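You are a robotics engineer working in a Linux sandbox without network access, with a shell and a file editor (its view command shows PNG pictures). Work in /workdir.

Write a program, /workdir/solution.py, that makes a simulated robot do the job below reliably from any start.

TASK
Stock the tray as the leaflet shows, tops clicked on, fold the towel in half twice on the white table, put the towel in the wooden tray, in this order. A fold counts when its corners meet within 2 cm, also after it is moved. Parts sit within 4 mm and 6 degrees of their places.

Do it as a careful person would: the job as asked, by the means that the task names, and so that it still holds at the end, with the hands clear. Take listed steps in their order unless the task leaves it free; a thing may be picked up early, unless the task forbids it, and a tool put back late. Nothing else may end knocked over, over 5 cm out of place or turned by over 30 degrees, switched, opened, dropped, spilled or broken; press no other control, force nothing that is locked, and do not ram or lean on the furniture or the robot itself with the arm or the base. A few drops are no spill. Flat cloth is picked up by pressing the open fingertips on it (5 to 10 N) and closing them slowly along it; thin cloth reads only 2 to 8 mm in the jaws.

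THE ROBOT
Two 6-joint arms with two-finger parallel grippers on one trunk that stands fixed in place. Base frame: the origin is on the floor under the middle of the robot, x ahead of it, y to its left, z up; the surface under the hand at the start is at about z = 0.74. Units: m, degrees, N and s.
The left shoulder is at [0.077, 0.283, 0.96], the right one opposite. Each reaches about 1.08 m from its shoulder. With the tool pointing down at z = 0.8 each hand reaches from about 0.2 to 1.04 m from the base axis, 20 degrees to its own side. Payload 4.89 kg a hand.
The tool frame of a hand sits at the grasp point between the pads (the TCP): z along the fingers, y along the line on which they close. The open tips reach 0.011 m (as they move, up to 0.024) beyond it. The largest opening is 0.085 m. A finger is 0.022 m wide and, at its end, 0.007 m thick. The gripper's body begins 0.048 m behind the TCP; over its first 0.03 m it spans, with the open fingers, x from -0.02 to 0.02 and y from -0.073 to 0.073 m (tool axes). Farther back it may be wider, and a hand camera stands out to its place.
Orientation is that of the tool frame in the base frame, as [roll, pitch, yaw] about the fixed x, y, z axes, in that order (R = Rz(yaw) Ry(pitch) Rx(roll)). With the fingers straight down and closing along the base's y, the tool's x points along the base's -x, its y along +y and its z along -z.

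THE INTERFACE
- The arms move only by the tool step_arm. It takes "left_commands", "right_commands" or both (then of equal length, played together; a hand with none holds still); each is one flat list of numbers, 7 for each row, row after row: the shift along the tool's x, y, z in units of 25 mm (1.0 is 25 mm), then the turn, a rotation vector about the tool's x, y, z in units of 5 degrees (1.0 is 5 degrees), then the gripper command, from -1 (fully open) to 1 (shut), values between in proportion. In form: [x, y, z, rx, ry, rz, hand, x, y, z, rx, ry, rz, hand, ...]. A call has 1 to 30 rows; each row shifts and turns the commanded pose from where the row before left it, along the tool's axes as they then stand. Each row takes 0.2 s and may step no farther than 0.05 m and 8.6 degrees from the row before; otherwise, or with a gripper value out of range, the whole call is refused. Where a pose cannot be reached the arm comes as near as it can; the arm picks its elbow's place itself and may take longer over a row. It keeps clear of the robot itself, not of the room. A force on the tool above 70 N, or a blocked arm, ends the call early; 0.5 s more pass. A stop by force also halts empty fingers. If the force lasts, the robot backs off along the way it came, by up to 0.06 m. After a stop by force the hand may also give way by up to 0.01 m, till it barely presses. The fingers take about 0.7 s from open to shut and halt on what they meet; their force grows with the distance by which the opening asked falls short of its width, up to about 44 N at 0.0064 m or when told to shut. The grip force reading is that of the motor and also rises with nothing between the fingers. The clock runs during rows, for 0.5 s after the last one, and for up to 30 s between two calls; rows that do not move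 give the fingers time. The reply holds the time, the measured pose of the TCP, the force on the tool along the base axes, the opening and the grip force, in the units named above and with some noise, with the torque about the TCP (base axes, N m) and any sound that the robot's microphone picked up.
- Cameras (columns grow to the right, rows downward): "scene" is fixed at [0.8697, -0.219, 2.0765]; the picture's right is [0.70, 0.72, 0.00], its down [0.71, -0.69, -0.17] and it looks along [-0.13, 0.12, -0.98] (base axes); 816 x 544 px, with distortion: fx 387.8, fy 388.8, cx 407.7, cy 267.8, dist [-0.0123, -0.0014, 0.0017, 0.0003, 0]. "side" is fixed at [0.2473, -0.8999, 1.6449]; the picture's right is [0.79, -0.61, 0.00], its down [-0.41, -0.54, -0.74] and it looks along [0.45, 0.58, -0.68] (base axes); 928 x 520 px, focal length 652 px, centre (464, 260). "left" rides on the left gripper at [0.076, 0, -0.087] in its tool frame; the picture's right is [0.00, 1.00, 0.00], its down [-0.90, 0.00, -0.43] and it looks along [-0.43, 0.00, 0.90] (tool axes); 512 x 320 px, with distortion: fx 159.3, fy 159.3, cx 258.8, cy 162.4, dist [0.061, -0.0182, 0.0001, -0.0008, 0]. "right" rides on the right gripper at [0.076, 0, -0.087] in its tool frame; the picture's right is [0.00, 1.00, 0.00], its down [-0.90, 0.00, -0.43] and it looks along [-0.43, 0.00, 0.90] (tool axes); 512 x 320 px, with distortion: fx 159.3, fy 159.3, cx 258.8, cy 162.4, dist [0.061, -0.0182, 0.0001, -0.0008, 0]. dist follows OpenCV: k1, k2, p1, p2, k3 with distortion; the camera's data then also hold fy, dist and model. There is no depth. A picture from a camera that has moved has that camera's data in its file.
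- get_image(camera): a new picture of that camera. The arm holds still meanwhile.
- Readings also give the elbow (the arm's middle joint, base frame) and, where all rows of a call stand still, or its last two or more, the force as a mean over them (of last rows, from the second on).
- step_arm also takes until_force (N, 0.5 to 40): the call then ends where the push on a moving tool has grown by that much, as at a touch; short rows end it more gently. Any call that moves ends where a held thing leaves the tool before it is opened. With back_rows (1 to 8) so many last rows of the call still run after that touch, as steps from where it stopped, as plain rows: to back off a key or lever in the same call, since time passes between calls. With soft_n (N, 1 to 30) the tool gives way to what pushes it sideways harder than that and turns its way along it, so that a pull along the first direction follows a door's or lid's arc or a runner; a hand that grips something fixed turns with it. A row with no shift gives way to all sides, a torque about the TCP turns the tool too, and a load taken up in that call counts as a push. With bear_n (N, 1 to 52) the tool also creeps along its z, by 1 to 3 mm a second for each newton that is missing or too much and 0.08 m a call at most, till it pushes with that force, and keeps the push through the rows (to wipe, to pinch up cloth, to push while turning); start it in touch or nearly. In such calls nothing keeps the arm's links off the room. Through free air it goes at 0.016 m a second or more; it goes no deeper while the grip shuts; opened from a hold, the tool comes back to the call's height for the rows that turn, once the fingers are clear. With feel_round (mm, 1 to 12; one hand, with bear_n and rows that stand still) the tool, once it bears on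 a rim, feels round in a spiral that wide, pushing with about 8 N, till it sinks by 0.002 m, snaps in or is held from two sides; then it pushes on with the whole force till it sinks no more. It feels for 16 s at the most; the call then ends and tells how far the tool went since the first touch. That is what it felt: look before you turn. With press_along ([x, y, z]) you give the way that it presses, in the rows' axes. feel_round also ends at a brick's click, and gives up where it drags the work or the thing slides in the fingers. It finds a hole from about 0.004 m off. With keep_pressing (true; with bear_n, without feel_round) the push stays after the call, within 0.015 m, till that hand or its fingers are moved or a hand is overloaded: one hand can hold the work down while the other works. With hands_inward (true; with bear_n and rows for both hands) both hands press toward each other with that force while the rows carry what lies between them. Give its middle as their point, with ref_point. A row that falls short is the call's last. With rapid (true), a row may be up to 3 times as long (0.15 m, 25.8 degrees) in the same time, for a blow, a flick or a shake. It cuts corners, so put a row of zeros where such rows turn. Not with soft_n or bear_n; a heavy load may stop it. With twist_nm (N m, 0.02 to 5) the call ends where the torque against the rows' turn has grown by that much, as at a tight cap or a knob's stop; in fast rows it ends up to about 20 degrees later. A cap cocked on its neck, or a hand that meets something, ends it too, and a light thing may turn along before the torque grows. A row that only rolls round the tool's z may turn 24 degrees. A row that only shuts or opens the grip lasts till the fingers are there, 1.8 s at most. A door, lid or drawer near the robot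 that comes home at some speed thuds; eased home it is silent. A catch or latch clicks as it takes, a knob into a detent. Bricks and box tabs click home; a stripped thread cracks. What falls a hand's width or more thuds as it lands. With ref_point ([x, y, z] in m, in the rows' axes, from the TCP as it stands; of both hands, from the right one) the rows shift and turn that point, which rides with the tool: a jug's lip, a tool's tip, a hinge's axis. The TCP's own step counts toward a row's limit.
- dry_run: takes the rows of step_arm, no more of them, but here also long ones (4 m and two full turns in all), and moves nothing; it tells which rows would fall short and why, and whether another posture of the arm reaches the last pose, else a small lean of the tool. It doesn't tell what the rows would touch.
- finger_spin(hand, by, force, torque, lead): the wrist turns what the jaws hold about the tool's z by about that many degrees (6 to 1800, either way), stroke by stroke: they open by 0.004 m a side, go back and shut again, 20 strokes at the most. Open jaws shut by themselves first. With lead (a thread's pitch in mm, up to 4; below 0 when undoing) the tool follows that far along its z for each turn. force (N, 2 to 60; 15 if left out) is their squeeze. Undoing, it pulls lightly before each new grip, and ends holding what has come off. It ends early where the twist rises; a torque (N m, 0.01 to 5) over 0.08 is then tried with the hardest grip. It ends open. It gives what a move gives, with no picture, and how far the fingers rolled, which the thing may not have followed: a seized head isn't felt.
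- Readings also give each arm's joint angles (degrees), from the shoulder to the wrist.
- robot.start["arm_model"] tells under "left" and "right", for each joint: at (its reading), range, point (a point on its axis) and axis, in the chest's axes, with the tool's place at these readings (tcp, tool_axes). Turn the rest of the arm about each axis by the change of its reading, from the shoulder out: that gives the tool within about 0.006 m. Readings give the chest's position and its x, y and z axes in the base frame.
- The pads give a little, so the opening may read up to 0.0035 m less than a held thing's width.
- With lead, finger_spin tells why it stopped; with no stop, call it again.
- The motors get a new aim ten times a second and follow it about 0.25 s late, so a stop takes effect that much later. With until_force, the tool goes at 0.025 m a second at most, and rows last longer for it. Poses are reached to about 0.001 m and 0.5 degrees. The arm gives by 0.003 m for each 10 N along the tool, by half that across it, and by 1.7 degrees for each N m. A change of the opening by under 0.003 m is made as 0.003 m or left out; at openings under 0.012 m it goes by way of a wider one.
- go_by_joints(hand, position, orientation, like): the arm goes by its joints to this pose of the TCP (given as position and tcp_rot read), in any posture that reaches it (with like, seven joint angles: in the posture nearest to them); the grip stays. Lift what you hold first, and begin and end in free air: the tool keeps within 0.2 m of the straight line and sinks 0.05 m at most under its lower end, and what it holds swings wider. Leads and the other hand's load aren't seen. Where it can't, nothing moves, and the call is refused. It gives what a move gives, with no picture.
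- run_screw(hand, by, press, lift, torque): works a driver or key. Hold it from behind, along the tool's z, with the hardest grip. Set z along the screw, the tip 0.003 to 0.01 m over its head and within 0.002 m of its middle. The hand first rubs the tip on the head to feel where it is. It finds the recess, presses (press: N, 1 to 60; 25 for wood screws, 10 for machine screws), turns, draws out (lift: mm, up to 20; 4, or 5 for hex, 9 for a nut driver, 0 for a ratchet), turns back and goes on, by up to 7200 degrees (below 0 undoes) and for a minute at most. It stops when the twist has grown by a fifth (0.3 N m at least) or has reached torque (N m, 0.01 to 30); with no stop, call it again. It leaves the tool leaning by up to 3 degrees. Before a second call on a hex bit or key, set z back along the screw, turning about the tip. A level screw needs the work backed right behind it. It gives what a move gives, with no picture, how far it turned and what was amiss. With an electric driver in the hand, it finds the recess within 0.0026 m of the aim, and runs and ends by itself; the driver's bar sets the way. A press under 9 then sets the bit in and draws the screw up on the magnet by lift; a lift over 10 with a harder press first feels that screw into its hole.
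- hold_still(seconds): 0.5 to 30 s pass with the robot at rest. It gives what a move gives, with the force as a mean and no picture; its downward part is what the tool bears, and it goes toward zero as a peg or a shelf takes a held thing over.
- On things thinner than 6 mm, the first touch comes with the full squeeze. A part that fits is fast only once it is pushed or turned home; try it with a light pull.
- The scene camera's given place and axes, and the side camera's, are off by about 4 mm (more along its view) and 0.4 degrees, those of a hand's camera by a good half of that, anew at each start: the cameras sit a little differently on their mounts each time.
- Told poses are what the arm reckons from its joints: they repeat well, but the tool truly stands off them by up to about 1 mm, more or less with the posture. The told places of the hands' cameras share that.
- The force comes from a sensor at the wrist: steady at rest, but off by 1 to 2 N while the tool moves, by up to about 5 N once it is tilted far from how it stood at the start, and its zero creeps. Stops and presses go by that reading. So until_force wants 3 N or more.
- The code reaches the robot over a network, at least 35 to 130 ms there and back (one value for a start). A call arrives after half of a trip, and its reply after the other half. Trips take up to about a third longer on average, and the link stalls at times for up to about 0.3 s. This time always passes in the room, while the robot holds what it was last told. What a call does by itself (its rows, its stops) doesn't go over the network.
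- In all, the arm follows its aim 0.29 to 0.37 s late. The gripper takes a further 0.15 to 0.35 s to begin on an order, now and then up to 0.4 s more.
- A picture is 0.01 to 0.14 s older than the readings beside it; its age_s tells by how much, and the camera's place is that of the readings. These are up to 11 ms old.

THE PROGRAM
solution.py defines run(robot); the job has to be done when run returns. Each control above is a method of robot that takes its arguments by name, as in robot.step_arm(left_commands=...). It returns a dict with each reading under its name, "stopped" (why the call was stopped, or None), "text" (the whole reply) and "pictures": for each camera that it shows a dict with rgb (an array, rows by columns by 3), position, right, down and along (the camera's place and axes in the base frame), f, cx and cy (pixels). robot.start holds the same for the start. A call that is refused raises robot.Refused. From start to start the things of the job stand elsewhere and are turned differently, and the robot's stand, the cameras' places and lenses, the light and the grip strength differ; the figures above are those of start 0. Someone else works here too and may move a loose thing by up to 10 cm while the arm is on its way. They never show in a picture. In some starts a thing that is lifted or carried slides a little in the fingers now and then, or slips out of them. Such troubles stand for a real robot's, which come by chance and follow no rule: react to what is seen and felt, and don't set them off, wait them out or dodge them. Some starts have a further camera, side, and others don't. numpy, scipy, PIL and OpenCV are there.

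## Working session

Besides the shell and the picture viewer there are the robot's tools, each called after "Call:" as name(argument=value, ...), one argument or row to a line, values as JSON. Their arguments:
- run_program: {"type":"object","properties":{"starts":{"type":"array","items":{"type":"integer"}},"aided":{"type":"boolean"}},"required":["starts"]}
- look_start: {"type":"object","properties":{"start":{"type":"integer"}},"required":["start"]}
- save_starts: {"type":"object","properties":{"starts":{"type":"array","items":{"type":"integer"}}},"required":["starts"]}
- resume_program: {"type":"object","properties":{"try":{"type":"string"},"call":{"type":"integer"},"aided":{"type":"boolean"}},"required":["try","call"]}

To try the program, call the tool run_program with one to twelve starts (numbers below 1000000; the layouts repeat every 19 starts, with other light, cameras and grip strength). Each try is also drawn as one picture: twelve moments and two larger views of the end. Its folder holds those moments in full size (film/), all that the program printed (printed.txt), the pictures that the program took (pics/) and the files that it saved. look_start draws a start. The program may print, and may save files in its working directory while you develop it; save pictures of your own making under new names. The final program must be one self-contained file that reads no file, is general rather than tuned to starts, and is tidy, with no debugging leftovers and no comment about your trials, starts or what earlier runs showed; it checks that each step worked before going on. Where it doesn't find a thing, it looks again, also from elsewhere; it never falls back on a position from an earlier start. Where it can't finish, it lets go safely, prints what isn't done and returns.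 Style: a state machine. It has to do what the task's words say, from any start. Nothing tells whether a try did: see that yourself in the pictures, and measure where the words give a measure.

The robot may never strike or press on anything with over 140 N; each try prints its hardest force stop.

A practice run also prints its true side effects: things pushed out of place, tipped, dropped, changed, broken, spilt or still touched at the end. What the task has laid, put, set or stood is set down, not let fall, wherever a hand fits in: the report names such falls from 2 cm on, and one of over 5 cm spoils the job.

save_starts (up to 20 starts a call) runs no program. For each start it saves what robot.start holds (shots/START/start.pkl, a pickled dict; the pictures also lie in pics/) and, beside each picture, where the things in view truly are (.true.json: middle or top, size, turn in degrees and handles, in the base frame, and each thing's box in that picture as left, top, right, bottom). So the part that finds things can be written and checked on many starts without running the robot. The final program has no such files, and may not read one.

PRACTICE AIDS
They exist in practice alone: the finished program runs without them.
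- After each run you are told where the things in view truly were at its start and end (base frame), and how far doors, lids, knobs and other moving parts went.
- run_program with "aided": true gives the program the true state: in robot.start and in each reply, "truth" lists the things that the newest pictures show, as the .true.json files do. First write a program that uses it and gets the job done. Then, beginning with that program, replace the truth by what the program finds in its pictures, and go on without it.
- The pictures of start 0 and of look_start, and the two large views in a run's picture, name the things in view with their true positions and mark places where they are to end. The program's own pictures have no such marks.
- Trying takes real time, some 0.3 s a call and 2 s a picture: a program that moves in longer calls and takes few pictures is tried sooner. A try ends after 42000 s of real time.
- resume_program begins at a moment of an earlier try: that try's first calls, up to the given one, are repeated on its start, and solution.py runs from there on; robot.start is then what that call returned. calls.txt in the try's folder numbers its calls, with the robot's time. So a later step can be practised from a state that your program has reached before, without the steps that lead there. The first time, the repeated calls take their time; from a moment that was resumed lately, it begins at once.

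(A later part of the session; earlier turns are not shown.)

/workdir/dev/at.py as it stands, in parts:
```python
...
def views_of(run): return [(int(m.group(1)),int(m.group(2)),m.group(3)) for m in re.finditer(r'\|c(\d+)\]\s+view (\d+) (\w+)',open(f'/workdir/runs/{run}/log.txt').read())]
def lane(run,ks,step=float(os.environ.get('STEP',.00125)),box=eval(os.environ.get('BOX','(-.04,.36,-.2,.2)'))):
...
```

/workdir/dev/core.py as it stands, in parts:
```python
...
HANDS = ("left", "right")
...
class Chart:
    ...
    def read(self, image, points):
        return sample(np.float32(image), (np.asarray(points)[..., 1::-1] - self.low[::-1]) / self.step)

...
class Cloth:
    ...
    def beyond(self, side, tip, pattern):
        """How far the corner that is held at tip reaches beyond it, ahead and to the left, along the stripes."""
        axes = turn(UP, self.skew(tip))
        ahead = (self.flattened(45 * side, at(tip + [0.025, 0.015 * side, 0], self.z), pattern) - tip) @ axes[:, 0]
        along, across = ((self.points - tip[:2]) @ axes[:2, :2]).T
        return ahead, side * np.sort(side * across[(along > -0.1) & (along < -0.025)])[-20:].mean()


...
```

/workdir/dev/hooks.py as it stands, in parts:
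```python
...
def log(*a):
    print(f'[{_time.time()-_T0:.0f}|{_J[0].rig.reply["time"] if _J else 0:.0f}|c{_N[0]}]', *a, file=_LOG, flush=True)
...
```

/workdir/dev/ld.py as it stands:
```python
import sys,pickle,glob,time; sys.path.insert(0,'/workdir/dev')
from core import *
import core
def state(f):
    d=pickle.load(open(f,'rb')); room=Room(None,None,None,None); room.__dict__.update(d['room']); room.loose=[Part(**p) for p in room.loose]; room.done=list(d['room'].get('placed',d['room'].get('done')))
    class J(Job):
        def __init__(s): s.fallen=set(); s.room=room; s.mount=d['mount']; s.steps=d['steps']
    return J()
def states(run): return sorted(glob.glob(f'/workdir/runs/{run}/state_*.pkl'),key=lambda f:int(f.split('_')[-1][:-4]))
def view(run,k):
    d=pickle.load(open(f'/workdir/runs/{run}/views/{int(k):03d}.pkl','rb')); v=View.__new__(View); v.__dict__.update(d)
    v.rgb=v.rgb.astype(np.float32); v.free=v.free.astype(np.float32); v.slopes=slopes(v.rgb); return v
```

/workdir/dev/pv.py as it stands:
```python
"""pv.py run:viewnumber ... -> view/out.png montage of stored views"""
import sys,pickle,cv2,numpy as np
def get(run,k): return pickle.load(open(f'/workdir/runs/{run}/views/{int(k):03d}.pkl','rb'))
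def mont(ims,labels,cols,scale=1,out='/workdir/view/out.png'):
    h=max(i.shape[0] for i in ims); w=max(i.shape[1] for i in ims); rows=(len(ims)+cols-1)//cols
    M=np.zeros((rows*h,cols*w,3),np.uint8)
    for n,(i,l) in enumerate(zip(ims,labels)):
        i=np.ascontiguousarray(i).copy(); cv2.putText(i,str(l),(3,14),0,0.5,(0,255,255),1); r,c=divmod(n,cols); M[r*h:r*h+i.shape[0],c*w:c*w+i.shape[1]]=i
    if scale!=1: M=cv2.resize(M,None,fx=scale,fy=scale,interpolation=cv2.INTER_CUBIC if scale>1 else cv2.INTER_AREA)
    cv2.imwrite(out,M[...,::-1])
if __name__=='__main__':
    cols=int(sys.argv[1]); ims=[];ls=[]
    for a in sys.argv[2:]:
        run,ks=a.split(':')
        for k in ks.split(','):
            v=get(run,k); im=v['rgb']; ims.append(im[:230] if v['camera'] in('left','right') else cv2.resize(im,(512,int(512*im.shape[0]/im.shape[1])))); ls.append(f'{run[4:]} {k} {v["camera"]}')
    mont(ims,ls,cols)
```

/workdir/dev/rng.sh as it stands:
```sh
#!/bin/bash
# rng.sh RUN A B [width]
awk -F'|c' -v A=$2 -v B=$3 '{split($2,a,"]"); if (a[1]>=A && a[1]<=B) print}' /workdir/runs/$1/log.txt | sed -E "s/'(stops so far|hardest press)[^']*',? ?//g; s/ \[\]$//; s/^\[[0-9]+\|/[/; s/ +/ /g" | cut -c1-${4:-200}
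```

```bash
cd /workdir && cat > dev/t_end.py <<'E'
import sys,re,glob,numpy as np
for f in sorted(glob.glob(f'/workdir/runs/{sys.argv[1]}_start*/log.txt')):
    L=open(f).read()
    if 'STATE finish' not in L: continue
    L=L[:L.rindex('STATE turn_round')].rsplit('STATE fold_over',1)[1]+L[L.rindex('STATE turn_round'):]
    print('==',f[-10:-8])
    last=None
    for l in L.split('\n'):
        m=re.search(r'TRUE (\[\S+) ?(.*)',l)
        if m: last=m
        s=re.search(r'c(\d+)\] STATE (\w+)',l)
        if s and last and s.group(2) not in('turn_round','finish'):
            T=np.array(eval(last.group(1))); D=np.linalg.norm(T[:,None]-T,axis=2)
            print(f'  before {s.group(2):10} c{s.group(1)}',last.group(1),f'03:{D[0,3]:.0f} 12:{D[1,2]:.0f}',f'max {D.max():.0f}' if D.max()<100 else '',last.group(2).replace(', ',',')[:16]); last=None
        m=re.search(r'(beyond.*)',l)
        if m: print('            ',m.group(1),end='')
E
python dev/t_end.py 026 | cut -c1-170
```

```text
== 38
             beyond [33, 19]             beyond [15, -13]  before check_fold c498 [[59,166,1],[34,-128,2],[36,-129,2],[56,157,2]] 03:10 12:2  
  before take_edge  c506 [[331,110,1],[35,110,1],[34,108,2],[321,111,2]] 03:10 12:2  
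  before lay_out    c524 [[282,108,1],[-5,109,24],[-6,106,26],[273,110,2]] 03:9 12:4  L:c2[12,0,-23] R
  before fold_over  c531 [[23,133,6],[284,112,30],[285,109,31],[28,132,4]] 03:5 12:3  L:c2[13,0,-22] R
             beyond [31, 29]             beyond [22, -7]  before check_fold c541 [[29,134,4],[18,121,4],[21,121,6],[34,134,2]] 03:5 12:4 max 21 
  before stow       c562 [[-3,115,20],[-10,99,34],[-9,99,34],[-1,115,17]] 03:4 12:1 max 25 L:c3[24,-2,-14] 
  before check_tray c568 [[82,-263,11],[73,-277,13],[79,-275,14],[80,-262,10]] 03:2 12:6 max 17 
== 40
             beyond [31, 11]             beyond [31, -20]  before check_fold c535 [[58,-154,3],[57,138,1],[64,137,1],[56,-154,1]] 03:3 12:7  
  before take_edge  c543 [[33,109,3],[327,113,1],[327,107,1],[34,111,1]] 03:3 12:6  
  before lay_out    c560 [[-7,107,25],[279,110,2],[279,103,1],[-6,109,23]] 03:3 12:7  L:c3[13,-1,-20] 
  before fold_over  c567 [[286,110,32],[25,124,3],[25,116,4],[285,112,31]] 03:2 12:8  L:c0[11,1,-21] R
             beyond [30, 19]             beyond [27, -18]  before check_fold c577 [[25,117,6],[27,123,1],[28,115,3],[23,118,5]] 03:2 12:8 max 8 
  before stow       c597 [[-7,101,27],[-4,110,20],[-4,101,21],[-8,102,27]] 03:1 12:9 max 12 L:c2[8,-1,-16] R
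  before check_tray c603 [[82,-274,13],[78,-268,9],[79,-275,10],[76,-274,11]] 03:6 12:7 max 8 
== 41
             beyond [28, 10]             beyond [29, -17]  before check_fold c489 [[68,133,3],[71,-150,14],[67,-155,1],[66,138,1]] 03:6 12:14  
  before take_edge  c497 [[322,111,10],[38,111,13],[32,114,1],[325,115,1]] 03:10 12:14  
  before lay_out    c514 [[267,117,3],[-12,101,32],[-10,105,29],[270,119,1]] 03:4 12:5  L:c2[10,0,-27] R
  before fold_over  c521 [[30,128,1],[285,106,40],[285,109,36],[26,124,5]] 03:7 12:5  L:c2[10,0,-27] R
             beyond [34, 17]             beyond [25, -22]  before check_fold c531 [[31,126,1],[25,122,12],[24,125,5],[27,123,3]] 03:5 12:8 max 13 
  before stow       c551 [[-1,112,18],[-8,106,31],[-8,107,29],[-6,106,26]] 03:11 12:2 max 16 L:c0[19,-2,-13] 
  before check_tray c557 [[82,-268,9],[82,-272,20],[78,-270,12],[77,-272,10]] 03:6 12:9 max 12 
== 42
             beyond [33, 18]             beyond [17, -18]  before check_fold c565 [[37,-138,1],[61,152,1],[60,150,2],[39,-139,2]] 03:2 12:2  
  before take_edge  c573 [[33,111,1],[326,114,1],[326,113,3],[32,109,2]] 03:2 12:2  
  before lay_out    c590 [[-7,107,25],[272,108,1],[271,108,3],[-11,102,30]] 03:8 12:2  L:c0[10,0,-21] R
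  before fold_over  c597 [[285,113,34],[25,110,6],[25,115,3],[286,108,38]] 03:6 12:6  L:c0[10,0,-24] R
             beyond [31, 19]             beyond [36, -11]  before check_fold c607 [[21,112,4],[22,110,2],[23,114,1],[22,110,6]] 03:3 12:4 max 6 
  before stow       c627 [[-11,105,32],[-10,103,29],[-9,108,26],[-11,103,33]] 03:2 12:6 max 9 L:c1[6,0,-24] R:
  before check_tray c633 [[70,-273,9],[67,-275,9],[68,-271,7],[73,-275,11]] 03:4 12:5 max 8 
== 45
             beyond [20, 14]             beyond [32, -17]  before check_fold c548 [[64,-162,1],[51,128,1],[46,128,3],[64,-162,3]] 03:2 12:5  
  before take_edge  c556 [[32,107,1],[324,107,1],[325,111,3],[32,107,3]] 03:2 12:5  
  before lay_out    c573 [[-2,106,20],[276,106,1],[276,111,2],[-9,100,30]] 03:14 12:5  L:c0[12,-1,-14] 
  before fold_over  c580 [[285,109,24],[18,97,2],[24,111,1],[286,102,35]] 03:13 12:15  L:c0[13,0,-14] R
             beyond [32, 15]             beyond [30, -15]  before check_fold c590 [[26,111,3],[15,96,3],[22,111,1],[21,109,4]] 03:5 12:17 max 19 
  before stow       c610 [[-6,106,26],[-11,89,31],[-5,107,23],[-10,103,32]] 03:8 12:21 max 21 L:c2[11,-3,-18] 
  before check_tray c616 [[82,-274,9],[70,-290,9],[80,-274,7],[80,-275,12]] 03:4 12:19 max 20 
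== 47
             beyond [35, 15]             beyond [32, -17]  before check_fold c665 [[73,149,7],[73,-140,4],[73,-141,1],[76,151,1]] 03:7 12:3  
  before take_edge  c673 [[323,111,8],[33,108,4],[31,108,1],[325,109,1]] 03:8 12:4  
  before lay_out    c690 [[272,114,8],[-10,96,30],[-8,101,27],[275,111,1]] 03:8 12:6  L:c2[10,0,-23] R
  before fold_over  c697 [[27,130,1],[285,99,38],[284,104,36],[25,123,6]] 03:9 12:5  L:c1[4,1,-26] R:
             beyond [31, 19]             beyond [20, -24]  before check_fold c707 [[28,130,1],[20,123,7],[20,125,5],[25,124,3]] 03:7 12:3 max 12 
  before stow       c727 [[-3,114,20],[-8,105,31],[-9,106,30],[-5,106,24]] 03:9 12:2 max 15 L:c3[12,0,-19] R
  before check_tray c733 [[86,-270,26],[81,-278,37],[79,-276,33],[83,-277,30]] 03:9 12:5 max 14 
== 48
             beyond [18, 18]             beyond [30, -19]  before check_fold c422 [[60,-162,2],[46,124,1],[39,128,3],[62,-163,4]] 03:3 12:8  
  before take_edge  c430 [[36,111,2],[325,104,1],[330,109,2],[35,109,4]] 03:3 12:7  
  before lay_out    c447 [[-2,111,18],[278,98,1],[283,104,3],[-1,104,19]] 03:7 12:8  L:c3[9,1,-13] R:
  before fold_over  c454 [[284,115,22],[13,91,3],[9,100,1],[285,107,21]] 03:8 12:10  L:c3[9,0,-12] R:
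             beyond [23, 20]             beyond [37, -16]  before check_fold c464 [[15,105,4],[13,92,3],[10,101,1],[18,101,6]] 03:5 12:10 max 13 
  before stow       c484 [[-7,110,26],[-8,97,27],[-8,105,26],[-5,106,26]] 03:4 12:8 max 13 L:c1[-2,0,-19] R
  before check_tray c490 [[77,-271,10],[72,-284,9],[71,-276,7],[82,-274,12]] 03:6 12:8 max 14 
== 49
             beyond [16, 0]             beyond [16, -19]  before check_fold c704 [[35,133,2],[34,-155,1],[35,-164,11],[33,129,5]] 03:5 12:13  
  before take_edge  c712 [[329,114,3],[40,109,1],[32,108,11],[326,115,4]] 03:3 12:13  
  before lay_out    c729 [[280,111,1],[-3,109,21],[-5,106,24],[277,112,4]] 03:4 12:5  L:c2[13,0,-21] R
  before fold_over  c736 [[23,121,6],[286,112,31],[287,109,33],[26,125,2]] 03:6 12:4  L:c2[13,0,-20] R
             beyond [28, 18]             beyond [28, -23]  before check_fold c746 [[25,120,2],[30,124,3],[29,122,8],[27,124,1]] 03:5 12:5 max 8 
  before stow       c766 [[-6,105,25],[-5,108,24],[-5,106,25],[-4,110,20]] 03:7 12:2 max 7 L:c0[10,0,-22] R
  before check_tray c772 [[76,-274,9],[83,-271,10],[86,-272,16],[79,-270,8]] 03:5 12:7 max 12 
```

```bash
cd /workdir && cat > dev/t_tray.py <<'E'
import sys,re,os; sys.path.insert(0,'/workdir/dev')
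from ld import *
from at import views_of,lane
import pv
ims=[];ls=[]
for d in sorted(glob.glob(f'/workdir/runs/{sys.argv[1]}_start*')):
    run=os.path.basename(d); L=open(d+'/log.txt').read(); V=views_of(run)
    for m in re.finditer(r'\|c(\d+)\] STATE check_tray',L):
        c=int(m.group(1)); c2=int(re.findall(r'\|c(\d+)\] STATE check_fold',L[:m.start()])[-1])
        ims.append(lane(run,[k for cc,k,cam in V if cc>c2 and cam in HANDS][:2],.001,(-.03,.23,-.16,.16))); ls.append(f'{run[9:]}:{c2}')
        ims.append(lane(run,[k for cc,k,cam in V if cc>c and cam in HANDS][:1],.001,(.03,.29,-.54,-.22))); ls.append(f'{run[9:]}:{c}')
h=min(i.shape[0] for i in ims);w=min(i.shape[1] for i in ims)
pv.mont([np.ascontiguousarray(i[:h,:w]) for i in ims],ls,6 if len(ims)>16 else 4)
E
python dev/t_tray.py 026
```

```text
(no output)
```

View /workdir/view/out.png

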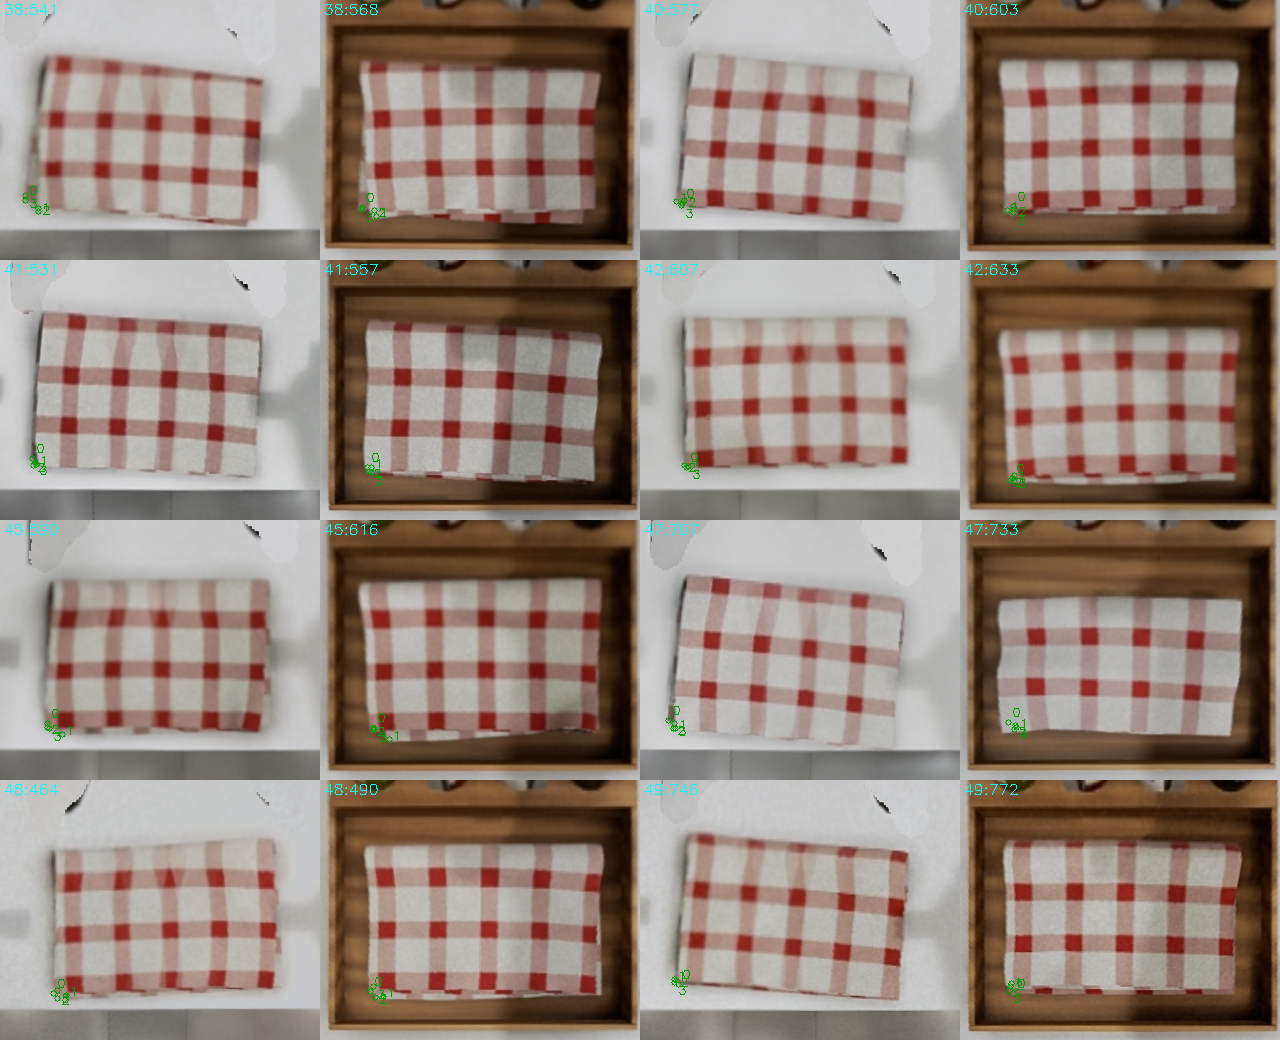

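```bash
cd /workdir && cat > dev/t_chain.py <<'E'
import sys; sys.path.insert(0,'/workdir/dev')
from chain import *
H=.205; pre=[(.26,.19,90,0),(.144,.164,90,0)]
P={'now':pre+[(.54*H,.75*H,75,1),(.15*H,.42*H,60,1),(0,.014,54,1)],
   'high':pre+[(.48*H,.76*H,75,1),(.12*H,.44*H,60,1),(0,.014,54,1)]}
Es=(0,.004,.008,.012,.016)
G=[(k,d,d+e) for k in (0.1,.5) for d in (.004,.014,.024) for e in Es]; K,D,E=map(np.array,zip(*G))
for mu in (.8,1.5):
  for n,p in P.items():
    x,top=run(p,K,D,E,mu); print(n,mu)
    for r in range(6): print('  K',K[r*5],'d',D[r*5],*[f'{top[j]*1000:3.0f}/{x[j,6,1]*1000:2.0f}/{x[j,7:12,1].max()*1000:2.0f}/{x[j,0,0]*1000:3.0f}|' for j in range(r*5,r*5+5)])
E
python dev/t_chain.py
```

```text
now 0.8
  K 0.1 d 0.004   3/ 0/ 2/-10|   3/ 0/ 2/ -6|   3/ 0/ 2/ -2|   3/ 0/ 2/  2|  23/ 0/ 2/  6|
  K 0.1 d 0.014   2/ 0/ 2/ -8|   2/ 0/ 2/ -4|   2/ 0/ 2/  0|   5/ 0/ 2/  4|  33/28/ 8/ 15|
  K 0.1 d 0.024   4/ 0/ 4/ -5|   4/ 0/ 4/ -1|   4/ 0/ 4/  3|  18/ 0/ 4/  7|  33/20/ 7/ 14|
  K 0.5 d 0.004   3/ 0/ 2/-10|   3/ 0/ 2/ -6|   3/ 0/ 2/ -2|   3/ 0/ 2/  2|  17/ 0/ 2/  6|
  K 0.5 d 0.014   2/ 0/ 2/ -8|   2/ 0/ 2/ -4|   2/ 0/ 2/  0|   2/ 0/ 2/  4|  23/ 0/ 2/  8|
  K 0.5 d 0.024   3/ 0/ 4/ -5|   3/ 0/ 4/ -1|   3/ 0/ 4/  3|  14/ 0/ 4/  7|  28/20/ 8/ 14|
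high 0.8
  K 0.1 d 0.004   3/ 0/ 2/-11|   3/ 0/ 2/ -7|   3/ 0/ 2/ -3|   3/ 0/ 2/  1|   3/ 0/ 2/  5|
  K 0.1 d 0.014   2/ 0/ 2/ -8|   2/ 0/ 2/ -4|   2/ 0/ 2/ -0|   2/ 0/ 2/  4|  25/ 0/ 2/  8|
  K 0.1 d 0.024   4/ 0/ 4/ -5|   4/ 0/ 4/ -1|   4/ 0/ 4/  3|  22/ 0/ 4/  7|  37/ 0/ 4/ 11|
  K 0.5 d 0.004   3/ 0/ 2/-11|   3/ 0/ 2/ -7|   3/ 0/ 2/ -3|   3/ 0/ 2/  1|   3/ 0/ 2/  5|
  K 0.5 d 0.014   2/ 0/ 2/ -8|   2/ 0/ 2/ -4|   2/ 0/ 2/ -0|   2/ 0/ 2/  4|  19/ 0/ 2/  8|
  K 0.5 d 0.024   4/ 0/ 4/ -5|   4/ 0/ 4/ -1|   4/ 0/ 4/  3|  16/ 0/ 4/  7|  28/ 0/ 4/ 11|
now 1.5
  K 0.1 d 0.004   3/ 0/ 2/-10|   3/ 0/ 2/ -6|   3/ 0/ 2/ -2|   3/ 0/ 2/  2|   4/ 0/ 2/  6|
  K 0.1 d 0.014   2/ 0/ 2/ -8|   2/ 0/ 2/ -4|   2/ 0/ 2/  0|   2/ 0/ 2/  4|   2/ 0/16/  3|
  K 0.1 d 0.024   4/ 0/ 4/ -5|   4/ 0/ 4/ -1|   4/ 0/ 4/  3|   4/ 0/ 4/  7|   4/ 0/16/  1|
  K 0.5 d 0.004   3/ 0/ 2/-10|   3/ 0/ 2/ -6|   3/ 0/ 2/ -2|   3/ 0/ 2/  2|   3/ 0/ 2/  6|
  K 0.5 d 0.014   2/ 0/ 2/ -8|   2/ 0/ 2/ -4|   2/ 0/ 2/  0|   2/ 0/ 2/  4|   6/ 0/ 2/  8|
  K 0.5 d 0.024   3/ 0/ 4/ -5|   3/ 0/ 4/ -1|   3/ 0/ 4/  3|   3/ 0/ 4/  7|   3/ 0/17/  3|
high 1.5
  K 0.1 d 0.004   3/ 0/ 2/-11|   3/ 0/ 2/ -7|   3/ 0/ 2/ -3|   3/ 0/ 2/  1|   3/ 0/ 2/  5|
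  K 0.1 d 0.014   2/ 0/ 2/ -8|   2/ 0/ 2/ -4|   2/ 0/ 2/ -0|   2/ 0/ 2/  4|   5/ 0/ 2/  8|
  K 0.1 d 0.024   4/ 0/ 4/ -5|   4/ 0/ 4/ -1|   4/ 0/ 4/  3|   4/ 0/ 4/  7|   4/ 0/17/ -1|
  K 0.5 d 0.004   3/ 0/ 2/-11|   3/ 0/ 2/ -7|   3/ 0/ 2/ -3|   3/ 0/ 2/  1|   3/ 0/ 2/  5|
  K 0.5 d 0.014   2/ 0/ 2/ -8|   2/ 0/ 2/ -4|   2/ 0/ 2/ -0|   2/ 0/ 2/  4|   5/ 0/ 2/  8|
  K 0.5 d 0.024   4/ 0/ 4/ -5|   4/ 0/ 4/ -1|   4/ 0/ 4/  3|   4/ 0/ 4/  7|   3/ 0/19/  1|
```

```bash
cd /workdir && for a in "40 358 364" "43 558 564" "44 517 523" "45 462 468" "47 568 574"; do set -- $a; echo == $1; dev/rng.sh 026_start$1 $2 $3 230 | grep -v "view \|dry_run"; done
```

```text
== 40
[717|c358] corner 192.0 [650, -1, 742] (0.039, 0.0305) flaw 0 c1 err [3, 2, 1]
[717|c359] step_arm 12 L [684.6, 6.5, 778.0] F[0.3, 0.4, 0.3] w36.8 
[720|c360] step_arm 5 {'until_force': 4} L [684.5, 6.5, 764.6] F[-0.4, 0.6, 1.4] w37.3 
[722|c361] step_arm 11 {'bear_n': 7} L [684.5, 6.0, 765.6] F[0.5, 0.8, 6.0] w2.3 
[726|c361] pinch left True [684, 6, 742] 2.3
[726|c362] TRUE [[302,-175,91],[181,-18,1],[269,314,1],[217,197,4]] L:c1[-3, -20, 0] R:c0[-16, -4, -60]
[726|c362] STATE spread
[726|c363] step_arm 24 L [584.4, 66.0, 1291.7] F[0.4, 0.9, -0.2] w2.1 R [573.0, -103.5, 1235.8] F[-0.4, 0.1, -0.1] w1.2 
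[732|c364] step_arm 22 {'until_force': 3} L [584.5, 109.1, 1291.2] F[0.4, 1.1, -0.2] w2.1 R [573.1, -147.7, 1236.5] F[-0.6, -0.2, 0.4] w0.0 
== 43
[1237|c558] corner 192.0 [744, 35, 742] (0.039, 0.0305) flaw 769 c0 err [-1, -27, -1]
[1237|c559] step_arm 12 L [770.6, 42.1, 777.9] F[-0.2, 1.5, 1.7] w39.6 
[1240|c560] step_arm 5 {'until_force': 4} L [770.6, 41.4, 768.0] F[0.0, 0.9, 0.1] w36.7 
[1242|c561] step_arm 11 {'bear_n': 7} L [771.2, 41.3, 765.6] F[0.6, 1.8, 7.8] w1.2 
[1247|c561] pinch left True [771, 41, 742] 1.2
[1247|c562] TRUE [[214,-56,16],[278,-195,34],[265,166,1],[287,299,5]] L:c0[24, -19, -15] R:c1[37, -15, -13]
[1247|c562] STATE spread
[1247|c563] step_arm 25 L [634.0, 161.1, 1291.9] F[0.3, -10.5, -4.3] w0.8 R [621.6, 2.4, 1238.3] F[-1.5, 9.6, 4.2] w2.4 
[1253|c564] step_arm 23 {'until_force': 3} L [634.6, 165.4, 1292.4] F[0.5, 0.1, 0.1] w0.0 R [620.9, -2.2, 1238.0] F[-0.5, -1.0, 0.2] w1.9 
== 44
[1036|c517] corner 192.0 [661, 12, 742] (0.0075, 0.0305) flaw 0 c0 err [3, 0, 1]
[1036|c518] step_arm 12 L [694.5, 19.3, 778.1] F[-0.6, -0.2, 0.2] w37.2 
[1039|c519] step_arm 5 {'until_force': 4} L [695.1, 19.1, 764.8] F[-0.3, 0.0, 1.1] w37.2 
[1041|c520] step_arm 11 {'bear_n': 7} L [695.8, 18.3, 765.8] F[-2.4, 0.5, 8.0] w2.1 
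[1049|c520] pinch left True [695, 19, 742] 2.1
[1049|c521] TRUE [[147,-50,1],[262,-166,73],[150,140,1],[293,236,28]] L:c0[1, -14, 0] R:c1[26, 14, -46]
[1049|c521] STATE spread
[1049|c522] step_arm 24 L [632.3, 114.3, 1291.4] F[-0.5, 0.3, -0.6] w1.5 R [623.5, -53.9, 1235.2] F[0.2, 0.7, -0.3] w2.1 
[1055|c523] step_arm 22 {'until_force': 3} L [633.1, 138.2, 1290.9] F[-0.3, 0.5, -0.3] w0.3 R [623.6, -77.8, 1234.7] F[0.2, 0.4, -0.6] w2.1 
== 45
[867|c462] corner 168.0 [725, 183, 742] (0.015, 0.0075) flaw 0 c3 err [0, 1, 0]
[867|c463] step_arm 12 R [757.5, 173.1, 780.0] F[0.0, 0.5, 1.2] w37.2 
[870|c464] step_arm 5 {'until_force': 4} R [757.2, 174.8, 767.1] F[0.4, -0.3, 2.0] w37.2 
[872|c465] step_arm 11 {'bear_n': 7} R [757.0, 174.9, 766.7] F[-0.7, 0.0, 7.3] w1.2 
[886|c465] pinch right True [759, 175, 742] 1.2
[886|c466] TRUE [[285,-195,7],[143,3,1],[271,322,49],[154,158,1]] L:c2[31, 1, -24] R:c3[4, 21, -1]
[886|c466] STATE spread
[886|c467] step_arm 26 L [669.8, 137.7, 1234.3] F[-0.3, -0.6, 1.1] w1.9 R [681.1, -34.3, 1289.7] F[0.2, 0.8, 0.2] w0.8 
[892|c468] step_arm 21 {'until_force': 3} L [669.9, 174.0, 1234.4] F[-0.8, -0.4, 0.4] w1.9 R [680.3, -71.0, 1290.0] F[0.2, 0.4, -0.2] w0.0 
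== 47
[1201|c568] corner 192.0 [658, -66, 742] (0.0075, 0.0305) flaw 0 c0 err [2, 3, 0]
[1201|c569] step_arm 12 L [691.7, -58.3, 778.1] F[-0.1, 2.1, 0.0] w39.9 
[1204|c570] step_arm 5 {'until_force': 4} L [693.0, -58.2, 763.9] F[-0.8, 1.4, 2.1] w37.2 
[1206|c571] step_arm 11 {'bear_n': 7} L [693.8, -58.4, 765.0] F[-0.5, 0.7, 7.3] w1.3 
[1210|c571] pinch left True [692, -58, 742] 1.3
[1210|c572] TRUE [[147,-82,0],[282,-179,92],[217,191,1],[333,296,1]] L:c0[-3, -13, 0] R:c1[15, -3, -66]
[1210|c572] STATE spread
[1210|c573] step_arm 25 L [635.0, 65.7, 1290.9] F[-0.7, 0.6, -1.4] w0.8 R [623.7, -101.8, 1235.5] F[-1.0, 0.7, -2.1] w2.1 
[1216|c574] step_arm 22 {'until_force': 3} L [635.8, 109.1, 1290.3] F[-0.3, 0.9, -0.7] w0.0 R [623.2, -145.0, 1235.6] F[-0.7, 0.5, -2.4] w2.1 
```

```bash
cd /workdir && grep -h "pinch " runs/026_start*/log.txt | awk '{print $NF}' | tr '\n' ' '; echo; for s in 45 46; do grep -B6 -A3 "TROUBLE.*been moved" runs/026_start$s/log.txt | grep -v "step_arm" | cut -c1-200; grep inventory runs/026_start$s/log.txt | sed 's/ tray.*//' | cut -c1-330; done
```

```text
7.6 7.6 8.7 2.1 4.0 1.9 8.3 6.4 2.4 2.9 0.0 2.4 3.5 0.0 2.4 2.3 2.3 2.1 1.6 10.5 1.6 4.1 2.0 8.3 4.1 2.4 8.4 0.0 1.9 0.0 1.9 1.2 0.0 1.9 11.1 8.1 2.1 2.1 2.1 2.1 8.1 1.5 2.1 1.9 6.5 1.2 1.9 11.5 11.2 6.7 1.9 1.6 1.6 2.9 2.3 0.0 2.1 2.1 4.8 1.3 1.7 3.2 2.3 8.0 4.4 1.6 1.6 3.2 1.6 
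[195|86|c45]     view 20 right
[195|86|c45]   examine right oil True [692.8, -149.6, 740.0] dir 0 score 0.72 err [-1.2, 0.4, 0.0] tilt 0
[196|86|c46]     view 21 right
[197|86|c47]     view 22 scene
[197|86|c47] TROUBLE in pick the salt has been moved
[197|86|c47] STATE recover [('oil', 0)]
[200|88|c48] STATE survey [('oil', 0)]
--
[267|120|c70] STATE pick [('oil', 0)]
[274|124|c72]     view 35 right
[274|124|c72]   examine right oil True [692.9, -149.7, 740.0] dir 0 score 0.70 err [-1.1, 0.3, 0.0] tilt 0
[275|124|c73]     view 36 right
[276|124|c74]     view 37 scene
[276|124|c74] TROUBLE in pick the salt has been moved
[276|124|c74] STATE recover [('oil', 0)]
[278|126|c75] STATE survey [('oil', 0)]
[111|46|c27]   inventory [('oil', [683.8, 478.1], 0.58), ('vinegar', [1091.9, 124.8], 0.82), ('pepper', [924.0, 234.9], 0.85), ('top', [747.6, 266.7], 0.49), ('top', [915.4, 336.9], 0.5), ('salt', [679.5, 99.5], 0.28), ('pourer', [616.6, 292.1], 0.54), ('pourer', [785.2, 454.9], 0.5)]
[267|120|c70]   inventory [('oil', [693.0, -149.6], 0.71), ('vinegar', [1091.8, 125.1], 0.79), ('pepper', [923.8, 235.0], 0.83), ('top', [747.4, 266.7], 0.51), ('top', [915.4, 336.7], 0.51), ('salt', [678.5, 101.2], 0.28), ('pourer', [616.5, 292.1], 0.54), ('pourer', [785.5, 454.3], 0.5)]
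[340|159|c97]   inventory [('oil', [693.0, -149.3], 0.72), ('vinegar', [1092.0, 124.9], 0.8), ('pepper', [923.6, 235.0], 0.84), ('top', [747.6, 266.7], 0.49), ('top', [915.2, 337.1], 0.53), ('salt', [678.6, 101.1], 0.26), ('pourer', [785.0, 454.5], 0.51), ('pourer', [616.8, 291.9], 0.55)]
[1173|457|c250]   inventory [('pepper', [923.7, 235.3], 0.83), ('top', [747.6, 266.7], 0.5), ('top', [915.4, 337.2], 0.52), ('salt', [678.4, 99.7], 0.44)]
[1635|664|c362]   inventory [('top', [862.6, 335.5], 0.52)]
[1720|702|c389]   inventory [('top', [746.4, -57.9], 0.55)]
[1023|454|c250] STATE fetch [('pepper', 3)]
[1030|457|c252]     view 76 left
[1030|457|c252]   examine left pepper True [692.7, 323.8, 740.0] dir 0 score 0.70 err [-0.3, 0.8, 0.0] tilt 0
[1031|457|c253]     view 77 left
[1033|457|c254]     view 78 scene
[1033|457|c254] TROUBLE in fetch the top has been moved
[1033|457|c254] STATE recover [('pepper', 3)]
[1035|459|c255] STATE survey [('pepper', 3)]
--
[1078|480|c274] STATE fetch [('pepper', 3)]
[1092|488|c276]     view 89 left
[1092|488|c276]   examine left pepper True [692.7, 324.0, 740.0] dir 0 score 0.69 err [-0.3, 1.0, 0.0] tilt 0
[1093|488|c277]     view 90 left
[1095|488|c278]     view 91 scene
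[1095|488|c278] TROUBLE in fetch the top has been moved
[1095|488|c278] STATE recover [('pepper', 3)]
[1097|490|c279] STATE survey [('pepper', 3)]
[83|27|c21]   inventory [('oil', [449.6, 249.3], 0.73), ('vinegar', [613.6, 311.8], 0.78), ('pepper', [692.5, 323.5], 0.85), ('top', [771.4, 418.5], 0.58), ('top', [484.0, 517.8], 0.56), ('salt', [883.4, 236.1], 0.39), ('pourer', [431.7, 457.5], 0.56), ('pourer', [519.7, 303.7], 0.58)]
[467|208|c117]   inventory [('pepper', [692.7, 323.4], 0.85), ('top', [771.6, 418.6], 0.56), ('top', [484.0, 517.8], 0.57), ('salt', [883.1, 236.1], 0.38), ('pourer', [431.3, 457.7], 0.57), ('pourer', [589.1, -83.9], 0.5)]
[882|389|c218]   inventory [('pepper', [692.5, 323.6], 0.84), ('top', [771.2, 418.5], 0.58), ('top', [483.8, 517.9], 0.57), ('salt', [812.3, 228.4], 0.43)]
[1078|480|c274]   inventory [('pepper', [692.5, 323.6], 0.86), ('top', [771.6, 418.6], 0.56), ('top', [484.1, 517.6], 0.56)]
[1135|508|c297]   inventory [('pepper', [692.5, 323.4], 0.85), ('top', [771.6, 418.5], 0.58), ('top', [483.8, 517.9], 0.54)]
```

```bash
cd /workdir && cat > dev/t_rounds.py <<'E'
import sys,re,glob
for f in sorted(glob.glob(f'/workdir/runs/{sys.argv[1]}_start*/log.txt')):
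    out=''; want=False
    for l in open(f):
        if 'STATE gather' in l: out+='\n   G'+re.search(r'\|c(\d+)',l).group(1)
        m=re.search(r'lowest_end \(\[.*?\], (\d+), \'(c\d) err (\[.*?\])',l)
        if m: out+=f' {m.group(1)}{m.group(2)}'; want=m.group(2)
        elif 'lowest_end' in l: out+=' none'
        m=re.search(r'TRUE \S+ (L:.*R:.*)',l)
        if m and want:
            k=re.search(want+r'(\[.*?\])',m.group(1)); out+=k.group(1).replace(' ','') if k else '[?]'; want=False
        if 'STATE lay_diagonal' in l: out+=' D'; d=True
        m=re.search(r'stretch (\d+)',l)
        if m and int(m.group(1))>330: out+=m.group(1)+' |'
    print(f[-10:-8],out)
E
python dev/t_rounds.py 026
```

```text
38 
   G318
   G328 94c2
   G352 116c2[34,0,-41] 464c0[21,0,-37] D482 |
39 
   G298 251c0[25,0,-24] 439c2[29,1,-28] D506 |
   G448 133c0 118c3[9,1,-44] none none none none none
   G543 140c0 140c2[33,-3,-61] 415c0[26,1,-21] D425 | 436c2[26,1,-30] D502 |
   G699 290c2[33,0,-10] 413c0[18,1,-24] D494 |
   G852 178c2[33,11,-37] 178c2[35,1,-21] 410c0[34,1,-27] D466 |
40 
   G279 293c0[?] 375c2[1,4,29] 397c0[14,2,-56] 432c2[30,0,-22] D506 | 454c3[27,0,-21] D459 | 459c3[28,1,-24] D467 |
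41 
   G339 216c1[?] 399c3[19,-15,24] 400c1[29,-3,-13] 435c3[22,1,-26] D500 |
42 
   G266 258c1[23,-3,13] 394c3[?] 474c1[39,-12,21] D497 |
   G430
   G440 166c0[21,0,0] 283c2[29,0,-37] 434c0[25,0,-21] D498 |
43 
   G308 145c0[?] 344c3[4,-56,62] 383c0[?] 402c3[25,11,-21] 413c1[36,6,-21] D486 | 424c1[41,6,18] D486 | 421c1[40,-6,-12] D471 | 388c3[27,8,-27] 394c1[42,-3,-27] 426c3[23,-11,-9] D483 |
44 
   G301 357c0[27,2,12] 360c2[?] 365c0[?] 354c2[?] 357c0[?]
   G395 124c2[?] 428c0[23,0,-15] D510 | 440c1[38,16,-42] D451 | 408c3[37,0,-16] 411c1[35,-13,-24] D484 | 471c2[35,0,-13] D492 |
   G735 168c0[30,0,-25] 448c2[39,5,-32] D476 |
   G848 292c2[22,-2,14]
45 
   G413 321c0[19,0,-18] 456c2[32,1,-25] D507 | 436c0[23,0,-24] D507 |
46 
   G399 227c0[?] 404c2[?] 401c0[39,-4,3] 395c2[27,0,-45] 405c0[26,0,-20]
   G492 87c2
   G516 238c2[46,-5,-14] 379c0[26,0,-41] 354c3[22,0,-23] 443c1[32,0,-29] D493 | 475c3[27,2,-15] D505 | 476c3[34,-6,-3] D505 | 462c0[18,0,-37] D 438c2[36,3,-4] D485 | 464c1[46,-3,-19] D482 |
47 
   G304 272c1[34,25,34] 394c3[15,0,2] 442c1[15,0,-35] D521 | 445c2[33,-1,-22] D455 |
   G489 179c2[?] 271c0[-54,-125,-20] 249c1[21,2,-65] 424c3[22,-6,28] D464 | 431c3[25,0,-20] D485 |
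48 
   G313 292c0[23,1,-24] 412c2[29,-1,-20] D509 |
49 
   G299 323c0[-2,0,-17] 385c2[-28,5,-95] 368c1[5,0,-53] 354c2[-17,0,-82] 364c0[?]
   G393 150c3[9,-1,-8] 445c1[37,-4,-5] D510 | 482c0[5,0,-33] D 429c2[34,0,-16] D500 |
   G594 181c1[-6,1,-7] 478c3[23,-10,-24] D525 |
```

```bash
cd /workdir && dev/rng.sh 026_start39 478 546 230 | grep -v "view \|dry_run" | grep -v "step_arm [0-9]* [LR] [^LR]*$" | head -50; dev/rng.sh 026_start39 536 543 200; dev/rng.sh 026_start38 322 329 230
```

```text
[930|c481] lowest_end ([755, 151, 1450], 118, 'c3 err [23, 15, -7]') [90, 86, 43]
[942|c485] TRUE [[209,-6,727],[267,13,748],[260,16,733],[212,13,719]] L:c1[49, 22, 89] R:c3[9, 1, -44]
[942|c485] STATE swap
[942|c486] step_arm 16 L [712.2, 275.3, 1177.5] F[-1.3, 0.2, 3.3] w0.8 R [714.5, 79.7, 1277.0] F[0.3, 0.3, -2.9] w1.9 ['stopped in row 16 (left hand): the held thing left the tool; the commanded pose is now the measured one']
[946|c486] TROUBLE in swap the towel got away on its way (stopped in row 16 (left hand): the held thing left the tool; the commanded pose is now the measured one)
[946|c486] STATE regroup
[948|c488] step_arm 1 L [712.2, 275.2, 1177.5] F[-1.6, 0.1, 3.1] w0.8 R [714.2, 79.7, 1277.1] F[0.3, -0.1, -2.5] w40.0 
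[949|c488] STATE hang
[949|c489] step_arm 18 L [729.1, 177.2, 1579.6] F[-2.2, 0.0, 4.1] w0.8 R [609.3, 63.4, 1188.3] F[-0.9, -1.2, -4.6] w85.1 
[953|c490] TRUE [[188,103,1],[153,-52,14],[353,1,1],[101,12,4]] L:c1[725, -120, 370]
[953|c490] STATE take_tip
[960|c497] lowest_end False
[960|c498] step_arm 18 L [729.7, 176.8, 1580.6] F[-2.0, 0.2, 4.5] w0.8 R [609.6, 64.0, 1188.0] F[-1.3, -1.7, -4.0] w85.1 
[964|c499] TRUE [[188,103,1],[153,-52,14],[353,1,1],[101,12,4]] L:c1[411, 611, 368]
[964|c499] STATE take_tip
[970|c506] lowest_end False
[970|c507] step_arm 30 L [729.2, 176.9, 1580.4] F[-1.9, 0.3, 4.3] w0.8 R [609.6, 63.8, 1188.2] F[-1.1, -1.1, -4.2] w85.1 
[977|c508] step_arm 1 L [729.3, 176.9, 1580.4] F[-2.1, -0.1, 4.5] w0.8 R [609.6, 63.8, 1188.2] F[-1.1, -1.3, -3.9] w85.1 
[978|c509] TRUE [[188,103,1],[153,-52,14],[353,1,1],[101,12,4]] L:c1[206, -709, 365]
[978|c509] STATE take_tip
[984|c516] lowest_end False
[984|c517] step_arm 17 L [730.4, 176.9, 1579.6] F[-2.2, 0.3, 3.9] w0.8 R [608.9, 63.1, 1188.7] F[-1.1, -1.2, -4.1] w85.1 
[989|c518] TRUE [[188,103,1],[153,-52,14],[353,1,1],[101,12,4]] L:c1[724, -120, 372]
[989|c518] STATE take_tip
[995|c525] lowest_end False
[995|c526] step_arm 18 L [730.6, 177.2, 1579.7] F[-2.4, 0.4, 4.2] w0.8 R [609.0, 64.0, 1188.0] F[-1.0, -0.9, -3.9] w85.1 
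[999|c527] TRUE [[188,103,1],[153,-52,14],[353,1,1],[101,12,4]] L:c1[414, 612, 362]
[999|c527] STATE take_tip
[1006|c534] lowest_end False
[1006|c535] step_arm 30 L [730.5, 177.1, 1579.4] F[-1.8, 0.1, 4.2] w0.8 R [608.3, 63.3, 1188.3] F[-0.9, -1.0, -4.5] w85.1 
[1012|c536] step_arm 1 L [730.5, 177.1, 1579.4] F[-1.8, 0.0, 3.9] w0.8 R [608.3, 63.3, 1188.4] F[-0.9, -0.9, -4.6] w85.1 
[1013|c537] TRUE [[188,103,1],[153,-52,14],[353,1,1],[101,12,4]] L:c1[203, -709, 365]
[1013|c537] STATE take_tip
[1013|c537] TROUBLE in take_tip no corner of the towel could be taken
[1013|c537] TROUBLE in take_tip no corner of the towel could be taken
[1013|c537] STATE regroup
[1013|c538] step_arm 1 L [730.6, 177.1, 1579.4] F[-2.0, -0.2, 3.8] w0.8 R [608.4, 63.3, 1188.4] F[-0.8, -1.3, -4.6] w85.1 
[1034|c543] STATE gather
[1034|c544] step_arm 13 L [735.4, 337.2, 1039.5] F[-0.6, -0.2, -0.2] w85.1 R [734.4, -102.8, 1038.9] F[-0.1, 0.1, -0.2] w85.1 
[1012|c536] step_arm 1 L [730.5, 177.1, 1579.4] F[-1.8, 0.0, 3.9] w0.8 R [608.3, 63.3, 1188.4] F[-0.9, -0.9, -4.6] w85.1 
[1013|c537] view 157 scene
[1013|c537] TRUE [[188,103,1],[153,-52,14],[353,1,1],[101,12,4]] L:c1[203, -709, 365]
[1013|c537] STATE take_tip
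[1013|c537] TROUBLE in take_tip no corner of the towel could be taken
[1013|c537] TROUBLE in take_tip no corner of the towel could be taken
[1013|c537] STATE regroup
[1013|c538] step_arm 1 L [730.6, 177.1, 1579.4] F[-2.0, -0.2, 3.8] w0.8 R [608.4, 63.3, 1188.4] F[-0.8, -1.3, -4.6] w85.1 
[1014|c539] step_arm 14 R [358.6, -498.9, 1150.7] F[0.1, 0.5, 0.1] w85.1 
[1018|c540] step_arm 27 L [733.7, 158.1, 1330.2] F[-1.4, -0.2, 1.2] w0.8 
[1024|c541] step_arm 29 L [735.0, 156.3, 849.9] F[-0.3, 0.2, -0.1] w0.8 
[1031|c542] step_arm 1 L [734.3, 156.7, 850.1] F[0.0, 0.2, 0.5] w50.4 
[1032|c543] step_arm 2 L [734.8, 156.4, 910.1] F[-0.3, -0.2, -0.4] w50.4 
[1034|c543] STATE gather
[610|c322] view 79 scene
[610|c323] step_arm 10 L [544.2, 25.6, 891.3] F[0.1, 1.3, 0.5] w85.1 R [359.4, -499.7, 1149.9] F[0.6, 0.5, -0.5] w85.1 
[613|c324] step_arm 3 L [544.4, 25.9, 821.6] F[0.4, 1.1, 0.6] w50.3 
[615|c325] step_arm 17 {'until_force': 4} L [544.5, 25.9, 765.8] F[0.2, 0.7, 1.9] w50.3 
[619|c326] step_arm 11 {'bear_n': 7} L [544.7, 25.9, 768.4] F[1.2, 0.9, 7.2] w7.6 
[627|c326] pinch left True [544, 26] 7.6
[627|c326] STATE hang
[627|c327] step_arm 30 L [545.4, 26.7, 887.2] F[0.7, 0.5, -0.1] w0.0 R [394.3, -432.0, 1155.1] F[0.3, -0.7, -0.9] w85.1 ['stopped in row 5 (left hand): the held thing left the tool; the commanded pose is now the measured one']
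[629|c327] TROUBLE in hang the towel fell from the jaws
[629|c327] TROUBLE in hang the towel fell from the jaws
[629|c327] STATE regroup
[629|c328] step_arm 3 L [545.5, 26.6, 950.0] F[0.6, 1.0, -0.4] w0.0 R [393.9, -432.2, 1155.1] F[0.4, -0.6, -1.0] w85.1 
[630|c328] STATE gather
[630|c329] step_arm 8 L [584.0, 237.4, 1039.6] F[0.2, 0.7, 0.1] w84.7 R [584.2, -202.2, 1039.3] F[0.1, 0.5, -0.8] w85.1 
```

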